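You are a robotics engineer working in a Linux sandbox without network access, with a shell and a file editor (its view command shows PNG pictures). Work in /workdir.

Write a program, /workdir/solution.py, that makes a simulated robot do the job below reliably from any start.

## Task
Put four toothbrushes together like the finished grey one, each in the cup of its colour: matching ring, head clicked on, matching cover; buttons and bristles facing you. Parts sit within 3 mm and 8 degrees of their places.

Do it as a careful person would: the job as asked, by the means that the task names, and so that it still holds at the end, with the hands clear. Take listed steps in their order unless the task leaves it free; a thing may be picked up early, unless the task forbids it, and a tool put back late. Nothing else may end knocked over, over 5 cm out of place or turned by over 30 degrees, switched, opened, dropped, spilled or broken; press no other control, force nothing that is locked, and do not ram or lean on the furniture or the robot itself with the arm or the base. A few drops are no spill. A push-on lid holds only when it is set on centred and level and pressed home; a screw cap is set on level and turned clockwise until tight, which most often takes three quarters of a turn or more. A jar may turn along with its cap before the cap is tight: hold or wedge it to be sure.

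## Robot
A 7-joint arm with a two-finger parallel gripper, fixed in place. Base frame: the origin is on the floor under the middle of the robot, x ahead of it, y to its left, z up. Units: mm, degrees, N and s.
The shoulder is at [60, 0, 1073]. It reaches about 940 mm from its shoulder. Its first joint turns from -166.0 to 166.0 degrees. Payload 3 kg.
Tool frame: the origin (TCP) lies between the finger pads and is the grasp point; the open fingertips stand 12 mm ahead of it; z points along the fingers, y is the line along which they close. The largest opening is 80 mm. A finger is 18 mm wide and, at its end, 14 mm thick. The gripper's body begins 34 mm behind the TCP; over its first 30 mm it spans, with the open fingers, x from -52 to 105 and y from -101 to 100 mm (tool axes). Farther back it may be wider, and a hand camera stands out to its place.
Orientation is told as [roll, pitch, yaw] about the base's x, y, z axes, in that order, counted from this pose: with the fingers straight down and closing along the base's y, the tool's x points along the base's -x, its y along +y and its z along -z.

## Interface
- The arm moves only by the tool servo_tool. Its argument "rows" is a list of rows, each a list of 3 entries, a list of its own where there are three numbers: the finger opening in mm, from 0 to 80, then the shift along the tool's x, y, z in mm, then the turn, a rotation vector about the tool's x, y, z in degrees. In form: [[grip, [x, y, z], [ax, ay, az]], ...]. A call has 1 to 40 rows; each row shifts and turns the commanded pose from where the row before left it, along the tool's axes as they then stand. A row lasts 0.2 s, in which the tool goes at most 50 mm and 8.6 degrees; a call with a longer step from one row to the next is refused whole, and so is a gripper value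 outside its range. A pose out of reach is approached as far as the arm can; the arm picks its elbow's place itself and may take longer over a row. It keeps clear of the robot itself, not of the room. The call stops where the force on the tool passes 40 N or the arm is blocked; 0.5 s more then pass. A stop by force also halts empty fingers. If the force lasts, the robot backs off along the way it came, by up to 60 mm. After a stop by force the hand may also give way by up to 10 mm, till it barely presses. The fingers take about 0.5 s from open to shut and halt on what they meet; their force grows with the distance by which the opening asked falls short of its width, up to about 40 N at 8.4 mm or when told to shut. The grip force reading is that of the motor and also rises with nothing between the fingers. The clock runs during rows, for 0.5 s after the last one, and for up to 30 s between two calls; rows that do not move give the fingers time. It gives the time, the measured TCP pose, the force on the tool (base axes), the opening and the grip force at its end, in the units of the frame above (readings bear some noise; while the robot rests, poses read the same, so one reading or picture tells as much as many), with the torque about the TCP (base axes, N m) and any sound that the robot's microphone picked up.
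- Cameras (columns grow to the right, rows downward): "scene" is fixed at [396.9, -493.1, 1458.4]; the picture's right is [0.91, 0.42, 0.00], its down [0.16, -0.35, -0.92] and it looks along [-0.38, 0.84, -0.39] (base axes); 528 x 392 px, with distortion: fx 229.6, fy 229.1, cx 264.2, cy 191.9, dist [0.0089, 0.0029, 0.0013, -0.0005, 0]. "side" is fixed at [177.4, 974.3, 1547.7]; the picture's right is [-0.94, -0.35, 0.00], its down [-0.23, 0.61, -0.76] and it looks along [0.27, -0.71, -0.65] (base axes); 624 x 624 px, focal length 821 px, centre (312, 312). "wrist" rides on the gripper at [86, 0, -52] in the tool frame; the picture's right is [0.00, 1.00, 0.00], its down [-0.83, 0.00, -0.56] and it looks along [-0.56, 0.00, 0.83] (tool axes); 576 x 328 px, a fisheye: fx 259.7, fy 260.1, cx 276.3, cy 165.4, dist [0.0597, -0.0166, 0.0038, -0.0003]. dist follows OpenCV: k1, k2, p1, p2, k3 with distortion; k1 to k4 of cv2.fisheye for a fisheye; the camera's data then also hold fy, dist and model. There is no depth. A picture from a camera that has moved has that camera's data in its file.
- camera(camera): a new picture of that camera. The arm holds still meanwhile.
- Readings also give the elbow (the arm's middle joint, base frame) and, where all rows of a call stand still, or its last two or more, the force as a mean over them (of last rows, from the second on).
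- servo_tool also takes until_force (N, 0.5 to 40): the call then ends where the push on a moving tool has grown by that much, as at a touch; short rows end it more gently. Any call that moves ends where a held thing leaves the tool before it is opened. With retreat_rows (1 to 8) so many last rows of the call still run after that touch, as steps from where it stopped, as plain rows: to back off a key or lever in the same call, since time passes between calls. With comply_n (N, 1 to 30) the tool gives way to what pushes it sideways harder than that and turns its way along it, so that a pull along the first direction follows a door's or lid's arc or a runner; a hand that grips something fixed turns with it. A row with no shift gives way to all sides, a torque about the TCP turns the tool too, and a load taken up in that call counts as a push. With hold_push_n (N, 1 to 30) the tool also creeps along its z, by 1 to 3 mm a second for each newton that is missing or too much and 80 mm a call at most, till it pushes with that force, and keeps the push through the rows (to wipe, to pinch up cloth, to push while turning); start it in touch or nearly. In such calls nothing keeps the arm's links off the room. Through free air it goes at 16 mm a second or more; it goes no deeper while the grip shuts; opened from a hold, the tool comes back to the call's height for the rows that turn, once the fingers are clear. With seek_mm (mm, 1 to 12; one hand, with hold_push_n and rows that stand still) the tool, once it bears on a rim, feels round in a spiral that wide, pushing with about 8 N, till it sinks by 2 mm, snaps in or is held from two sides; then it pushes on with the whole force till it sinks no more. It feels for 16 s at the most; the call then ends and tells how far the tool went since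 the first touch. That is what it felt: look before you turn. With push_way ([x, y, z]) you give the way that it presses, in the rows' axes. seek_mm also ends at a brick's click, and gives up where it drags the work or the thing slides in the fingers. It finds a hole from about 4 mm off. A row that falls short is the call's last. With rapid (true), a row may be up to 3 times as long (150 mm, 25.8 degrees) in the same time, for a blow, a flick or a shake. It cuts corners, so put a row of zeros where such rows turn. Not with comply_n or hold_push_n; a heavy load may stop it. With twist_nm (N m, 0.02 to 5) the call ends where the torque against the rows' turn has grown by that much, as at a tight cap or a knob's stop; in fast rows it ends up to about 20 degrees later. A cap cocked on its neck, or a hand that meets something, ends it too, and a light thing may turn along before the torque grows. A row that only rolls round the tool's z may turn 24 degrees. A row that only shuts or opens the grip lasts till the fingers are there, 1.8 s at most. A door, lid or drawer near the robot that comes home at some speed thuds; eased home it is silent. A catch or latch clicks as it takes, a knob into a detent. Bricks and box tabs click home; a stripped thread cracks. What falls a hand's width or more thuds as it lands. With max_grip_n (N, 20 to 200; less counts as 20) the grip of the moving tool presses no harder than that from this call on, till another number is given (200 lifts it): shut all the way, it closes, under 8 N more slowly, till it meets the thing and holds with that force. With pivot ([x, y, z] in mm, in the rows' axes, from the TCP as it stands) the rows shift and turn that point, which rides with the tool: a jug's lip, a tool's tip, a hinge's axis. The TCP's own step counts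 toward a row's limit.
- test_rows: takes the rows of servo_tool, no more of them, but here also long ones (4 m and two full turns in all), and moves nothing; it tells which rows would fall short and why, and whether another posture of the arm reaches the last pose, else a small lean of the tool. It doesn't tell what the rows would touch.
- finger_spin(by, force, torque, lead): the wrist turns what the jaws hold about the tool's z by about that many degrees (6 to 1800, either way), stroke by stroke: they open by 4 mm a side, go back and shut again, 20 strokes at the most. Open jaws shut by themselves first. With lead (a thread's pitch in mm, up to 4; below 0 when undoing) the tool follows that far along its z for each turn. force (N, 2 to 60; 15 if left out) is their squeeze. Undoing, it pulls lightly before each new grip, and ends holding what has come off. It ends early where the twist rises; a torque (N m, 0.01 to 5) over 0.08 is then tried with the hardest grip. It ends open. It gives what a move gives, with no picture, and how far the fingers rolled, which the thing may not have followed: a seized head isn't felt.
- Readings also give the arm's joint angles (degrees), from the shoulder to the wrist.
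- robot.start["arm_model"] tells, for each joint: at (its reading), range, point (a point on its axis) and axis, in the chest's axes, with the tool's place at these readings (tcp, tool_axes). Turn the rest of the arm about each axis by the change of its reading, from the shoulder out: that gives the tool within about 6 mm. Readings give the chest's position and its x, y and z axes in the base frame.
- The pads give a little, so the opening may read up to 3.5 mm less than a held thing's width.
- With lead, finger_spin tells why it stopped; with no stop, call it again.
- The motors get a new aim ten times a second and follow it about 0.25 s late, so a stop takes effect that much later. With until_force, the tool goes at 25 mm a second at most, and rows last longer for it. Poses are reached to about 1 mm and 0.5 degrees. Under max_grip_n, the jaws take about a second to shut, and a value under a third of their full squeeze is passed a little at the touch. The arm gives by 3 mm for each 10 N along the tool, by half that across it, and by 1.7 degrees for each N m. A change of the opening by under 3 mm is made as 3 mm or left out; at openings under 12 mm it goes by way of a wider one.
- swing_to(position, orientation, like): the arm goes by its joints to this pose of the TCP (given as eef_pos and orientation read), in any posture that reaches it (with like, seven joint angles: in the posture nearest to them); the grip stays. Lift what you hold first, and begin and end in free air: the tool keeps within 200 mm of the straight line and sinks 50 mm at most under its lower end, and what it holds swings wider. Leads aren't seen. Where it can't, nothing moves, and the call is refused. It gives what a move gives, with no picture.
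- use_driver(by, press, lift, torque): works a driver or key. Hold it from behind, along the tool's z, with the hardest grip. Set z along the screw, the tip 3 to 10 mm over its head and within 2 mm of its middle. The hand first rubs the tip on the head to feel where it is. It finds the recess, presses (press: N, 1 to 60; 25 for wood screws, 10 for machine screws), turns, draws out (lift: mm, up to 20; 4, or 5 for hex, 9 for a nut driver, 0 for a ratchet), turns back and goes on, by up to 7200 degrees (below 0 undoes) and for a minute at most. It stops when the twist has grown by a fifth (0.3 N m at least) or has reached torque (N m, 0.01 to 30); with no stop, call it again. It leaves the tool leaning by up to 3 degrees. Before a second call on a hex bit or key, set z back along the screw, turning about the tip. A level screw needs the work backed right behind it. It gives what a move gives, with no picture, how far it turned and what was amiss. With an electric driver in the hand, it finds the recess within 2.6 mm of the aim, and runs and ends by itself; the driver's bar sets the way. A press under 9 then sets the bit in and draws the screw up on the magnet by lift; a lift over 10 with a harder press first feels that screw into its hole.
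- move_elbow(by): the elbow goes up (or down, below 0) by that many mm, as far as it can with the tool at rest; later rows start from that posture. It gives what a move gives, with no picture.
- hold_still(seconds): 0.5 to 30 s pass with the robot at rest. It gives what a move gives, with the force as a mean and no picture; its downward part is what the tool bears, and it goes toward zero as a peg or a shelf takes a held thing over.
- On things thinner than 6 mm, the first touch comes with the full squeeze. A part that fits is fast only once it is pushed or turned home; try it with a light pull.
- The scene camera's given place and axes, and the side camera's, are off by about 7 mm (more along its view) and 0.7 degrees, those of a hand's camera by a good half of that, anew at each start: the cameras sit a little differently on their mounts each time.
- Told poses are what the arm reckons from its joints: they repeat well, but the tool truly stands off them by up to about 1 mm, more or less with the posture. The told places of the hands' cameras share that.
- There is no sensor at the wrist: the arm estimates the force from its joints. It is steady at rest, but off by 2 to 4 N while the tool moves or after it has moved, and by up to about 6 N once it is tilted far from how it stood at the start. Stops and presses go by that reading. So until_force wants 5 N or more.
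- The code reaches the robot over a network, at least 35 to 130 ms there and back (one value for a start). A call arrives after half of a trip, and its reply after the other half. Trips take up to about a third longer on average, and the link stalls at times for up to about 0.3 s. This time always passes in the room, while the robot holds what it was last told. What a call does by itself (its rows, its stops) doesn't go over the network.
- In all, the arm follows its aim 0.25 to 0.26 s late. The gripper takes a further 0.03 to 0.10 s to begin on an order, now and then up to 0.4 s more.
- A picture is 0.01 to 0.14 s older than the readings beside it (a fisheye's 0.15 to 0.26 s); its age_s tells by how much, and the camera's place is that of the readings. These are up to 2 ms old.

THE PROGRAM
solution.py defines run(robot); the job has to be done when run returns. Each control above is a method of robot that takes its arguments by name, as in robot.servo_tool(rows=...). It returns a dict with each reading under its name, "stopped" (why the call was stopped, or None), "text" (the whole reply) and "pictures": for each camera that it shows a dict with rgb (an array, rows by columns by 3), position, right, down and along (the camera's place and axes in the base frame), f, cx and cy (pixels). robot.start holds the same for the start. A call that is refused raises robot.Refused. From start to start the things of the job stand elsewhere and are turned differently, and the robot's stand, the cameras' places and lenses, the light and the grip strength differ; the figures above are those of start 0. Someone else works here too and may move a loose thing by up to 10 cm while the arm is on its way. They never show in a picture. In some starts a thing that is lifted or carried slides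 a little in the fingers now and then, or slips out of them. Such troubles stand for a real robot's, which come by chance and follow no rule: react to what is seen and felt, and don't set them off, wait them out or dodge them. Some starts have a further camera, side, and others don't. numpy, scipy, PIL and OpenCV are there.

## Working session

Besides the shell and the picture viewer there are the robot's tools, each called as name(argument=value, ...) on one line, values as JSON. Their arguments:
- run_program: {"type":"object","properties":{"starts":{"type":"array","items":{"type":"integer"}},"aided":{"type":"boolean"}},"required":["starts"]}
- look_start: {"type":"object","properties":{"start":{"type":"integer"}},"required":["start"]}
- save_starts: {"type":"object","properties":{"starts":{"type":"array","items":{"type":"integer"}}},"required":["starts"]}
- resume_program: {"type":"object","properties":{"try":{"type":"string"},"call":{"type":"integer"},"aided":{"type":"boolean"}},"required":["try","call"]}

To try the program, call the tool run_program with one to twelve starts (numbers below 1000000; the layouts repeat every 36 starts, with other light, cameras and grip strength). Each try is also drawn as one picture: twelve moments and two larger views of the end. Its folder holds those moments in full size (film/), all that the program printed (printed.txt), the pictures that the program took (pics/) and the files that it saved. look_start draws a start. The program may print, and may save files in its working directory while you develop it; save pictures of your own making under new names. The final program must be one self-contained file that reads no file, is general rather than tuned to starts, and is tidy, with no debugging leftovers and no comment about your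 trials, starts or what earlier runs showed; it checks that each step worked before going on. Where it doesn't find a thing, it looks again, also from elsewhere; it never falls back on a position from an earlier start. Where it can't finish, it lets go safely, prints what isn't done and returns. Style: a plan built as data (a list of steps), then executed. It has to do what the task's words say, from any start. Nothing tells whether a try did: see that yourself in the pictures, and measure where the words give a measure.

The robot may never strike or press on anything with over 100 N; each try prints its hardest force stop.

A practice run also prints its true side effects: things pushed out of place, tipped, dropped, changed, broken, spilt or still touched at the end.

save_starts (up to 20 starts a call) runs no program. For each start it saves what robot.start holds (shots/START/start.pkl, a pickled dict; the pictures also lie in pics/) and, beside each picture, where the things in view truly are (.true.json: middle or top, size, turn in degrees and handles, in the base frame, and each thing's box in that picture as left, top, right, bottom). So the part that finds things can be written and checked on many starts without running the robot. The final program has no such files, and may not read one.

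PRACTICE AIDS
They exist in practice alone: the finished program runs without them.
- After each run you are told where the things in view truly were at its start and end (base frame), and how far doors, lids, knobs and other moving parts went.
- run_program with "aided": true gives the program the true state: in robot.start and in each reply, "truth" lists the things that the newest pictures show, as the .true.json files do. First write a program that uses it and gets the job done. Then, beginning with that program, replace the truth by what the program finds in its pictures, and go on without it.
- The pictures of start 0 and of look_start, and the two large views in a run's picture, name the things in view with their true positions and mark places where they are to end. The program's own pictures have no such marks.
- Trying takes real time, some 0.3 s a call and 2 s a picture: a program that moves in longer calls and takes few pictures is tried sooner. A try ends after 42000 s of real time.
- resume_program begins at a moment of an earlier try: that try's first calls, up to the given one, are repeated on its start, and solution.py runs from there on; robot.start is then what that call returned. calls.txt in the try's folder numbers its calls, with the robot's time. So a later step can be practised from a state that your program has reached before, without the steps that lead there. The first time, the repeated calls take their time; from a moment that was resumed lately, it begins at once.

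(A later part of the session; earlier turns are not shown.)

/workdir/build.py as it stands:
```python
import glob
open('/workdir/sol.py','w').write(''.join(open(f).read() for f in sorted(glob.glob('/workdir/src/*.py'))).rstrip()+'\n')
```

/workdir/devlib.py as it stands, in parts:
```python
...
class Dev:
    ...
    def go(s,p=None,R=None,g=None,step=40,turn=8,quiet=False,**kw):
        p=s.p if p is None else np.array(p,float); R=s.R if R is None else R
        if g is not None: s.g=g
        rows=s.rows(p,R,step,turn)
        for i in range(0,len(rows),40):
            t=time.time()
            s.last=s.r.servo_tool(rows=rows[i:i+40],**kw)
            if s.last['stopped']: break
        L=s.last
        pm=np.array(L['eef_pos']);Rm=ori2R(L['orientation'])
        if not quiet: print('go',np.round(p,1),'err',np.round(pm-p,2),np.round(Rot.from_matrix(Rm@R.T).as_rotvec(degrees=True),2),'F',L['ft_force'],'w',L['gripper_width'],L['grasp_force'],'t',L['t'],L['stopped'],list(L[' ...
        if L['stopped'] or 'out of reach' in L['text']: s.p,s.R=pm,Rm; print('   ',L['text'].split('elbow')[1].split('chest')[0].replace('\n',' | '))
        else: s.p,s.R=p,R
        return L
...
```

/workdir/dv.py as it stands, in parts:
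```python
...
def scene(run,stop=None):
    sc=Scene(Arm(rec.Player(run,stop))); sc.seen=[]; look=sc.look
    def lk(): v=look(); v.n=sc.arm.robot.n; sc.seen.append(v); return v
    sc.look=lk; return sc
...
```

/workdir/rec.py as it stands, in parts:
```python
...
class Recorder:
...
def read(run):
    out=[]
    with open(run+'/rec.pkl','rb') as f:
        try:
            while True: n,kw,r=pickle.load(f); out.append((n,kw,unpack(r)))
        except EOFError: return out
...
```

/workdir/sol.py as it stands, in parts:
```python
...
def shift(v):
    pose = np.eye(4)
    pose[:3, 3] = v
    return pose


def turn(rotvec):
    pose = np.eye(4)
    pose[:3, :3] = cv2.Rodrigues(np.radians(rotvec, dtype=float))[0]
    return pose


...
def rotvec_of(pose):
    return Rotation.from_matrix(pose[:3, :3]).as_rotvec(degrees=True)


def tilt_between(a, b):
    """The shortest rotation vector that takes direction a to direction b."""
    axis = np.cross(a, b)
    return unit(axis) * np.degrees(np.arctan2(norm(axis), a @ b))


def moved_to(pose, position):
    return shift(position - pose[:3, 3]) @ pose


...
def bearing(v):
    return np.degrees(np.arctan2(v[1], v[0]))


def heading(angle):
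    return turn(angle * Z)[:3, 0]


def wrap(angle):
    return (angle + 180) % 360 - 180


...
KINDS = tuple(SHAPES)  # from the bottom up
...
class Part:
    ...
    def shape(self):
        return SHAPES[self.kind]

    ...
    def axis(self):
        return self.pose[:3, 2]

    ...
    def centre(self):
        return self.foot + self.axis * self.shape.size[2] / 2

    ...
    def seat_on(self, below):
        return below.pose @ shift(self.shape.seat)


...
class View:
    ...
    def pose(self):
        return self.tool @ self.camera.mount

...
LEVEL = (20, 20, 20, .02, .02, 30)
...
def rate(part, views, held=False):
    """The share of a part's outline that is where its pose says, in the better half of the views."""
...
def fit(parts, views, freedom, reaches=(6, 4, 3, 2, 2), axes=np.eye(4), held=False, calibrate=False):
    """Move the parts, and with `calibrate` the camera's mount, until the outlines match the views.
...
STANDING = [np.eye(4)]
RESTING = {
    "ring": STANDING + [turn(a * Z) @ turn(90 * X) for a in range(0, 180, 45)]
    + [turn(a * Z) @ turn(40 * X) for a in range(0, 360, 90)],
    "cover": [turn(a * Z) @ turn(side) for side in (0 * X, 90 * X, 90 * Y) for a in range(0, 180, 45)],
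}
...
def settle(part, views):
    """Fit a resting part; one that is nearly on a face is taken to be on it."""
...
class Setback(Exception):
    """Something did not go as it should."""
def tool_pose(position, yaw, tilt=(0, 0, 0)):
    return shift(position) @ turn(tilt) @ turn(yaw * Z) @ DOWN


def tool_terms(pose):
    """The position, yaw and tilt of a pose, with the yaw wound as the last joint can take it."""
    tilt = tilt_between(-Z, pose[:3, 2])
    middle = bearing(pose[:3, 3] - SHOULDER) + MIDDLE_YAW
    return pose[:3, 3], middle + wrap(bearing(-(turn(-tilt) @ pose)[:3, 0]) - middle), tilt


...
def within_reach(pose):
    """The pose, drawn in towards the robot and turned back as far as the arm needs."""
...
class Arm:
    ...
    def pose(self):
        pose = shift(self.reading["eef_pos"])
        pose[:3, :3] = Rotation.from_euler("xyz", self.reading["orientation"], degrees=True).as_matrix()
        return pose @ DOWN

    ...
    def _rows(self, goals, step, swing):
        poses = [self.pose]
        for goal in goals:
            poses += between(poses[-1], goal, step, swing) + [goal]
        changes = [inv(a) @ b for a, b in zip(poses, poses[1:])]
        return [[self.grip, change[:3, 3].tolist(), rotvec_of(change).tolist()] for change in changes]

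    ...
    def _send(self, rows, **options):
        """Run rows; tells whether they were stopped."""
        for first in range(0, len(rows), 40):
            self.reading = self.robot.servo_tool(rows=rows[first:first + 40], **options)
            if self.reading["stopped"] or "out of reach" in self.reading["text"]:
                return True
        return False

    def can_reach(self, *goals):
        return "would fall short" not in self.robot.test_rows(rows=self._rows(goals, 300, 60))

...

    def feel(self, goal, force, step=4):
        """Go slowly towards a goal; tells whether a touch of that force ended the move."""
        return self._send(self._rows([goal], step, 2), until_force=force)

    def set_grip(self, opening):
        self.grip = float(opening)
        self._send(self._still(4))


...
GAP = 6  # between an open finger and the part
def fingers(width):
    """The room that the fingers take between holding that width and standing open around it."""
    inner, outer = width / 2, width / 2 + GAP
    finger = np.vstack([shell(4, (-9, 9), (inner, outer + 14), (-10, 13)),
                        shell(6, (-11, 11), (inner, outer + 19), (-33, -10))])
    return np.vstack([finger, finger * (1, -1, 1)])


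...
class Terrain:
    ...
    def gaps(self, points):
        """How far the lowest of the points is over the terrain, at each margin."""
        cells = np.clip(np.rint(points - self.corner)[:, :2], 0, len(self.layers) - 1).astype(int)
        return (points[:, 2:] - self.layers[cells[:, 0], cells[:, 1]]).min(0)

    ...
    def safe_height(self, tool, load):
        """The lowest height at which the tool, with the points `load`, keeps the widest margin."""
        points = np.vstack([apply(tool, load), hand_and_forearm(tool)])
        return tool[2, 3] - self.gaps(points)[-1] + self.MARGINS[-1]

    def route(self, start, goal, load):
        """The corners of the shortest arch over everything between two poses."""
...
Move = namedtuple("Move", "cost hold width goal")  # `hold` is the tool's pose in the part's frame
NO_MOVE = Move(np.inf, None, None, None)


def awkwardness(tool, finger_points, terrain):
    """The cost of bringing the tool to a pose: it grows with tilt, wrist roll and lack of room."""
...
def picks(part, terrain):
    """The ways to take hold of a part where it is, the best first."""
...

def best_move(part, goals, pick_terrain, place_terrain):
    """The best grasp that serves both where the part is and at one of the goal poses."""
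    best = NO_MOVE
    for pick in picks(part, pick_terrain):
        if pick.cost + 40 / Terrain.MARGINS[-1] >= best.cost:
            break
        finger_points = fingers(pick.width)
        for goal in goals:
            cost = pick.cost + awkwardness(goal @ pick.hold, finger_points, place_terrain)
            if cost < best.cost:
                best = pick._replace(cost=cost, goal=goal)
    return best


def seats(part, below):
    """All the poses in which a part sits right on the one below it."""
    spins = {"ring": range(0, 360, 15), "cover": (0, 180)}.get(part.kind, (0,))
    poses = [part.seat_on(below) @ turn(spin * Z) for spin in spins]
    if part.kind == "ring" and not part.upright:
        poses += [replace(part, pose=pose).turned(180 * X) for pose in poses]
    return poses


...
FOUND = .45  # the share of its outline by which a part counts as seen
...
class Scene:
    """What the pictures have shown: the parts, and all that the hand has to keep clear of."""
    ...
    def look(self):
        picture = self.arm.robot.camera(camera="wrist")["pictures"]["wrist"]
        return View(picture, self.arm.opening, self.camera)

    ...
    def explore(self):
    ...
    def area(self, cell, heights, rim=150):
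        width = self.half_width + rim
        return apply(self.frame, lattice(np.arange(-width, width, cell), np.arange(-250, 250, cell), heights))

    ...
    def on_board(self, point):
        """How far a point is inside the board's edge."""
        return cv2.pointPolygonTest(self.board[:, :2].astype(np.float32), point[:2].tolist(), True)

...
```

```bash
cd /workdir && python - <<'E'
s=open('src/d_room.py').read()
old=s[s.index("def best_move("):s.index("def seats(")]
new='''def moves(part, goals, terrain):
    """Grasps that serve both where the part is and at one of the goal poses, the best first."""
    found, best = [], np.inf
    for pick in picks(part, terrain):
        if pick.cost > best:
            break
        finger_points = fingers(pick.width)
        costs = [pick.cost + awkwardness(goal @ pick.hold, finger_points, terrain) for goal in goals]
        if min(costs) < np.inf:
            found.append(pick._replace(cost=min(costs), goal=goals[np.argmin(costs)]))
            best = min(best, *costs)
    return sorted(found, key=lambda move: move.cost)


def least_cost(options):
    return options[0].cost if options else np.inf


'''
s=s.replace(old,new).replace("NO_MOVE = Move(np.inf, None, None, None)\n",""); open('src/d_room.py','w').write(s)
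s=open('src/c_arm.py').read()
s=s.replace('''    def feel(self, goal, force, step=4):
        """Go slowly towards a goal; tells whether a touch of that force ended the move."""
        return self._send(self._rows([goal], step, 2), until_force=force)
''','''    def lower(self, goal, force):
        """Line up over a goal and go slowly down to it, or until a touch of that force.
        Tells how far above the goal the tool ends."""
        lined_up = shift(max(self.height_over(goal) - 2, 0) * Z) @ goal
        self._send(self._rows([lined_up, goal], 4, 2), until_force=force)
        return self.height_over(goal)

    def height_over(self, pose):
        return self.pose[2, 3] - pose[2, 3]

    def rise(self, height):
        self.move(shift(height * Z) @ self.pose, step=12)
''')
open('src/c_arm.py','w').write(s)
E
cat > src/f_work.py <<'E'
# ---------------------------------------------------------------- the skills

HOVER = 50  # the hand pauses this far above a grasp or a seat
TOUCH = 6


class Worker:
    """Carries out the steps of a plan."""

    def __init__(self, robot):
        self.arm = Arm(robot)
        self.scene = Scene(self.arm)
        self.held = self.hold = None  # the part in the fingers, and the tool's pose in its frame

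    # -- getting about

    def load(self):
        """The fingers and what they hold, as points in the tool frame; the part may slide down."""
        points = [fingers(max(self.arm.grip, self.arm.opening))]
        for body in replace(self.held, pose=inv(self.hold)).bodies if self.held else []:
            points += [body, body + 10 * Z]
        return np.vstack(points)

    def travel(self, goal):
        self.arm.move(*self.scene.terrain().route(self.arm.pose, goal, self.load()))

    def in_sight(self, part, tool, terrain):
        lens = (tool @ self.scene.camera.mount)[:3, 3]
        return terrain.gaps(np.linspace(part.centre, lens, 60)[8:])[3] > 0

    def look_at(self, part, yaws):
        """A close picture of a part, from whichever of the yaws gives the best view."""
        terrain, around = self.scene.terrain(), self.scene.terrain(without=self.scene.stack_of(part))
        options = []
        for yaw in yaws:
            tool = tool_pose(part.centre + HOVER * Z, yaw)
            for _ in range(3):
                tool = within_reach(tool)
                tool[2, 3] = max(tool[2, 3], terrain.safe_height(tool, self.load()))
            options.append((norm(tool[:3, 3] - part.centre) + 300 * (not self.in_sight(part, tool, around))
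                            + 3 * abs(wrap(tool_terms(tool)[1] - yaw)), tool))
        self.travel(min(options, key=lambda option: option[0])[1])
        return self.scene.look()

    # -- picking up

    def choose(self, part, goals, terrain):
        for move in moves(part, goals, terrain)[:20]:
            stops = [shift(height * Z) @ pose @ move.hold for pose in (part.pose, move.goal)
                     for height in (HOVER, 0, HOVER)]
            if self.arm.can_reach(*stops):
                return move
        raise Setback("there is no room to grasp it")

    def fetch(self, part, goals, stack=()):
        """Look at a part closely and lift it in a grasp that suits one of the goals; gives that goal."""
        terrain = self.scene.terrain(without=[part, *stack])
        move = self.choose(part, goals, terrain)
        self.arm.grip = move.width + 2 * GAP
        if part.upright:
            sides = [tool_terms(part.pose @ move.hold)[1] + np.array([70, -70, 110, -110])]
        else:
            sides = [bearing(part.axis) + angle + np.array([0, 25, -25]) for angle in (0, 180)]
        views = [self.look_at(part, yaws) for yaws in sides]
        for _ in range(3):
            grasp = part.pose @ move.hold
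            self.travel(shift(HOVER * Z) @ grasp)
            views.append(self.scene.look())
            settle(part, views)
            clear = [view for view in views if self.in_sight(part, view.tool, terrain)] or views
            if rate(part, clear[-1:]) < FOUND / 2:
                raise Setback("it is not where it was")
            change = inv(grasp) @ part.pose @ move.hold
            if norm(change[:3, 3]) < 4 and norm(rotvec_of(change)) < 8:
                break
            move = self.choose(part, goals, terrain)
        else:
            raise Setback("its pose stays unclear")
        self.arm.grip = move.width + 2 * GAP
        self.pinch(part, move)
        self.arm.rise(HOVER)
        return move.goal

    def pinch(self, part, move):
        grasp = part.pose @ move.hold
        for height in (25, 0, 0):
            short = self.arm.lower(shift(height * Z) @ grasp, TOUCH) + height
            if short < 3:
                break
        else:
            raise Setback("something is in the way of the fingers")
        self.arm.set_grip(0)
        if not -4 < self.arm.opening - move.width < 3:
            raise Setback(f"the fingers closed to {self.arm.opening:.0f} mm")
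        # Closing centres the part between the pads and squares it to them.
        slip = (inv(grasp) @ self.arm.pose)[:3, 3] * (1, 0, 1)
        self.held, self.hold = part, move.hold @ shift(slip)
        self.scene.loose.remove(part)

    def check_hold(self, view):
        """See how the part sits in the fingers now; it may have slid down or swung."""
        if self.arm.opening < 4:
            raise Setback("it slipped out of the fingers")
        if self.held.kind == "head":
            return
        expected = view.tool @ inv(self.hold)
        axes = turn(tilt_between(view.tool[:3, 2], -Z)) @ view.tool
        trials = [replace(self.held, pose=shift(-slide * Z) @ expected) for slide in (0, 4, 8, 12)]
        for trial in trials:
            fit([trial], [view], (.1, .1, 2, .05, 1, .05), (8, 5, 3, 2, 2), axes, held=True)
        seen = max(trials, key=lambda trial: trial.match)
        print("   hold", round(seen.match, 2), (inv(view.tool) @ seen.pose)[:3, 3].round(1) - inv(self.hold)[:3, 3].round(1), rotvec_of(inv(view.tool) @ seen.pose @ self.hold).round(1))
        if seen.match > FOUND / 2 and norm(seen.foot - expected[:3, 3]) > 1.2:
            self.hold = inv(seen.pose) @ view.tool

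    # -- putting down

    def release(self):
        part, self.held = self.held, None
        self.arm.set_grip(self.arm.opening + 2 * GAP)
        self.arm.rise(HOVER)
        return part

    def slide_on(self, seat):
        """Lower the held part onto its seat; where it lands on the rim, feel around for the way in."""
        entry, home = self.held.shape.entry, seat @ self.hold
        around = [radius * heading(angle) for radius in (2, 4) for angle in range(0, 360, 120 // radius)]
        self.arm.lower(shift((entry + 6) * Z) @ home, TOUCH)
        for offset in [0 * X] + around:
            for _ in range(2):
                short = self.arm.lower(shift(offset - 8 * Z) @ home, TOUCH + 2) - 8
                print("   short", round(short, 1), offset.round(1), (self.arm.pose - home)[:2, 3].round(1), self.arm.reading["ft_force"])
                if short < (entry / 2 if self.held.kind == "head" else 3):
                    return
            self.arm.move(shift(offset + (short + 4) * Z) @ home, step=4)
        raise Setback("it does not go on")

    def click(self):
        for force in (20, 28, 34):
            self.arm.lower(shift(-28 * Z) @ self.arm.pose, force)
            print("   push", force, self.arm.pose[2, 3], self.arm.reading.get("heard"))
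            if self.arm.reading.get("heard"):
                return
        raise Setback("it does not click")

    # -- the steps

    def fit_on(self, part, colour):
        stack = self.scene.stacks[colour]
        seat = self.fetch(part, seats(part, stack[-1]), stack)
        self.travel(shift(HOVER * Z) @ seat @ self.hold)
        view = self.scene.look()
        self.check_hold(view)
        if len(stack) > 1:
            seat = shift(self.scene.track(stack, view)) @ seat
        self.slide_on(seat)
        if part.kind == "head":
            self.click()
        part.pose = moved_to(seat, (self.arm.pose @ inv(self.hold))[:3, 3]) if part.kind == "handle" else part.seat_on(stack[-1])
        stack.append(self.release())
        views = [self.scene.look()]
        if part.kind == "handle":
            views.append(self.look_at(part, tool_terms(self.arm.pose)[1] + np.array([80, -80])))
            before = part.foot
            fit([part], views, LEVEL)
            print("   stands", (part.foot - before).round(1), (part.foot - stack[0].foot).round(1))
        print("   seen", round(rate(part, views), 2))

    def set_aside(self, part, _):
        spot = self.fetch(part, self.scene.resting_poses(part))
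        self.put_down(spot)

    def put_down(self, spot):
        self.travel(shift(HOVER * Z) @ spot @ self.hold)
        self.check_hold(self.scene.look())
        self.arm.lower(shift(-8 * Z) @ spot @ self.hold, TOUCH)
        self.held.pose = spot
        self.scene.loose.append(self.release())


# ---------------------------------------------------------------- the plan

Step = namedtuple("Step", "action part colour")
EASY = 16  # a move that costs more is worth avoiding


def make_plan(scene):
    """The steps that are left: layer by layer, with parts set aside before they get hard to reach."""
    loose, stacks = list(scene.loose), {colour: list(stack) for colour, stack in scene.stacks.items()}
    steps, worlds, extra = [], [], []
    for (layer, kind), (colour, stack) in itertools.product(enumerate(KINDS), stacks.items()):
        choice = [part for part in loose if part.kind == kind and part.colour in (colour, "white")]
        if len(stack) != layer or not choice:
            continue
        part = min(choice, key=lambda part: norm(part.foot - stack[0].foot))
        worlds.append(loose + sum(stacks.values(), []))
        direct = least_cost(moves(part, seats(part, stack[-1]), scene.terrain(worlds[-1], [part, *stack])))
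        if direct > EASY and kind in RESTING:
            sooner = [least_cost(picks(part, scene.terrain(world, [part]))) for world in worlds]
            print(part, round(direct, 1), np.round(sooner))
            if min(sooner) + EASY < direct:
                extra.append((np.argmin(sooner), Step("set aside", part, None)))
        steps.append(Step("fit", part, colour))
        print(round(direct), end=" ")
        loose.remove(part)
        stack.append(replace(part, pose=part.seat_on(stack[-1])))
    for place, step in sorted(extra, key=lambda item: -item[0]):
        steps.insert(place, step)
    return steps


ACTIONS = {"fit": Worker.fit_on, "set aside": Worker.set_aside}


def run(robot):
    worker = Worker(robot)
    worker.scene.explore()
    for step in make_plan(worker.scene):
        print(step.action, step.part, robot.n)
        ACTIONS[step.action](worker, step.part, step.colour)
E
python - <<'E'
s=open('/workdir/src/e_scene.py').read()
s=s.rstrip()+'''

    def stack_of(self, part):
        return next((stack for stack in self.stacks.values() if part in stack), [part])

    @staticmethod
    def track(stack, view):
        """Follow a brush's handle in a close view; gives the shift."""
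        seen = replace(stack[1])
        fit([seen], [view], (.3, .3, .01, .01, .01, .01))
        offset = seen.foot - stack[1].foot
        print("   track", round(seen.match, 2), offset.round(1))
        if seen.match < FOUND / 2 or norm(offset) > 3:
            return 0 * offset
        for part in stack[1:]:
            part.pose = shift(offset) @ part.pose
        return offset

    def resting_poses(self, part):
        """Poses for a part on the emptiest spots of the board: upright, or else lying."""
        others = np.vstack([body for other in self.parts for body in other.bodies])
        spots = [spot for spot in self.area(12, (0,)).reshape(-1, 3) if self.on_board(spot) > 20]
        spots.sort(key=lambda spot: -(norm((others - spot)[:, :2], axis=1) - (others[:, 2] - spot[2]) / 4).min())
        attitudes = STANDING if part.axis[2] > .5 else STANDING + [turn(90 * side) for side in (X, -X, Y, -Y)]
        poses = []
        for spot, attitude, spin in itertools.product(spots[:5:4], attitudes, range(0, 360, 30)):
            placed = replace(part, pose=turn(spin * Z) @ attitude)
            under = np.append(placed.centre[:2], min(body[:, 2].min() for body in placed.bodies))
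            poses.append(shift(spot - under) @ placed.pose)
        return poses


'''
open('/workdir/src/e_scene.py','w').write(s)
E
cat > solution.py <<'E'
import sys; sys.path.insert(0,'/workdir')
import sol,rec,traceback,numpy
def run(robot):
    sys.stdout=open('log.txt','w',buffering=1); numpy.set_printoptions(suppress=True,linewidth=200,legacy='1.25')
    try: sol.run(rec.Recorder(robot))
    except Exception: print(traceback.format_exc())
E
cp solution.py devsolution.py; python build.py; python -c "import sol"
```

```text
(no output)
```

run_program(starts=[3], aided=true)

```text
start 3: the program ran to its end; ended at 53 s after 39 calls; force stops 0; side effects: none; picture: runs/011_start3/film.png
truly, at the start (base frame, mm): toothbrush handle middle [484.0, 508.0, 950.0], turned -45.0 degrees; marker ring middle [401.0, 421.0, 872.0], turned -150.0 degrees; bristle cover middle [306.0, 385.0, 874.0], turned 72.0 degrees; toothbrush handle middle [444.0, 547.0, 950.0], turned -45.0 degrees; marker ring middle [652.0, 371.0, 864.0], turned 60.0 degrees; bristle cover middle [407.0, 307.0, 874.0], turned -110.0 degrees; toothbrush handle middle [404.0, 587.0, 950.0], turned -45.0 degrees; marker ring middle [526.0, 211.0, 864.0], turned 101.0 degrees; bristle cover middle [349.0, 350.0, 874.0], turned -98.0 degrees; toothbrush handle middle [523.0, 468.0, 950.0], turned -45.0 degrees; marker ring middle [258.0, 500.0, 864.0], turned -176.0 degrees; bristle cover middle [292.0, 454.0, 882.0], turned 160.0 degrees; brush head middle [366.0, 548.0, 910.0], turned -45.0 degrees; brush head middle [405.0, 509.0, 910.0], turned -45.0 degrees; brush head middle [445.0, 469.0, 910.0], turned -45.0 degrees; brush head middle [485.0, 430.0, 910.0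], turned -45.0 degrees
truly, at the end (base frame, mm): toothbrush handle middle [484.0, 508.0, 950.0], turned -45.0 degrees; marker ring middle [401.0, 421.0, 872.0], turned -150.0 degrees; bristle cover middle [306.0, 385.0, 874.0], turned 72.0 degrees; toothbrush handle middle [444.0, 547.0, 950.0], turned -45.0 degrees; marker ring middle [652.0, 371.0, 864.0], turned 60.0 degrees; bristle cover middle [407.0, 307.0, 874.0], turned -110.0 degrees; toothbrush handle middle [404.0, 587.0, 950.0], turned -45.0 degrees; marker ring middle [526.0, 211.0, 864.0], turned 101.0 degrees; bristle cover middle [349.0, 350.0, 874.0], turned -98.0 degrees; toothbrush handle middle [523.0, 468.0, 950.0], turned -45.0 degrees; marker ring middle [258.0, 500.0, 864.0], turned -176.0 degrees; bristle cover middle [292.0, 454.0, 882.0], turned 160.0 degrees; brush head middle [366.0, 548.0, 910.0], turned -45.0 degrees; brush head middle [405.0, 509.0, 910.0], turned -45.0 degrees; brush head middle [445.0, 469.0, 910.0], turned -45.0 degrees; brush head middle [485.0, 430.0, 910.0], turned -45.0 degrees
```

```bash
cd /workdir && cat runs/011_start3/log.txt
```

```text
23 6 5 5 blue ring inf [inf inf inf inf inf]
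Traceback (most recent call last):
  File "solution.py", line 5, in run
    try: sol.run(rec.Recorder(robot))
         ~~~~~~~^^^^^^^^^^^^^^^^^^^^^
  File "/workdir/sol.py", line 1248, in run
    for step in make_plan(worker.scene):
                ~~~~~~~~~^^^^^^^^^^^^^^
  File "/workdir/sol.py", line 1234, in make_plan
    print(round(direct), end=" ")
          ~~~~~^^^^^^^^
OverflowError: cannot convert float infinity to integer
```

```bash
cd /workdir && ls && wc -l src/*.py
```

```text
__pycache__
build.py
cal0.py
col.py
crop.py
devlib.py
devsolution.py
dv.py
exp.py
fing.py
fit0.py
layouts.pkl
m3.npy
orth.py
pics
rec.py
runs
sheet.py
shots
sol.py
solution.py
src
start0
summ.py
t1.py
t2.py
t3.py
t4.py
t5.py
t6.py
v
vis0.py
  155 src/a_base.py
  338 src/b_view.py
  121 src/c_arm.py
  143 src/d_room.py
  273 src/e_scene.py
  220 src/f_work.py
 1250 total
```

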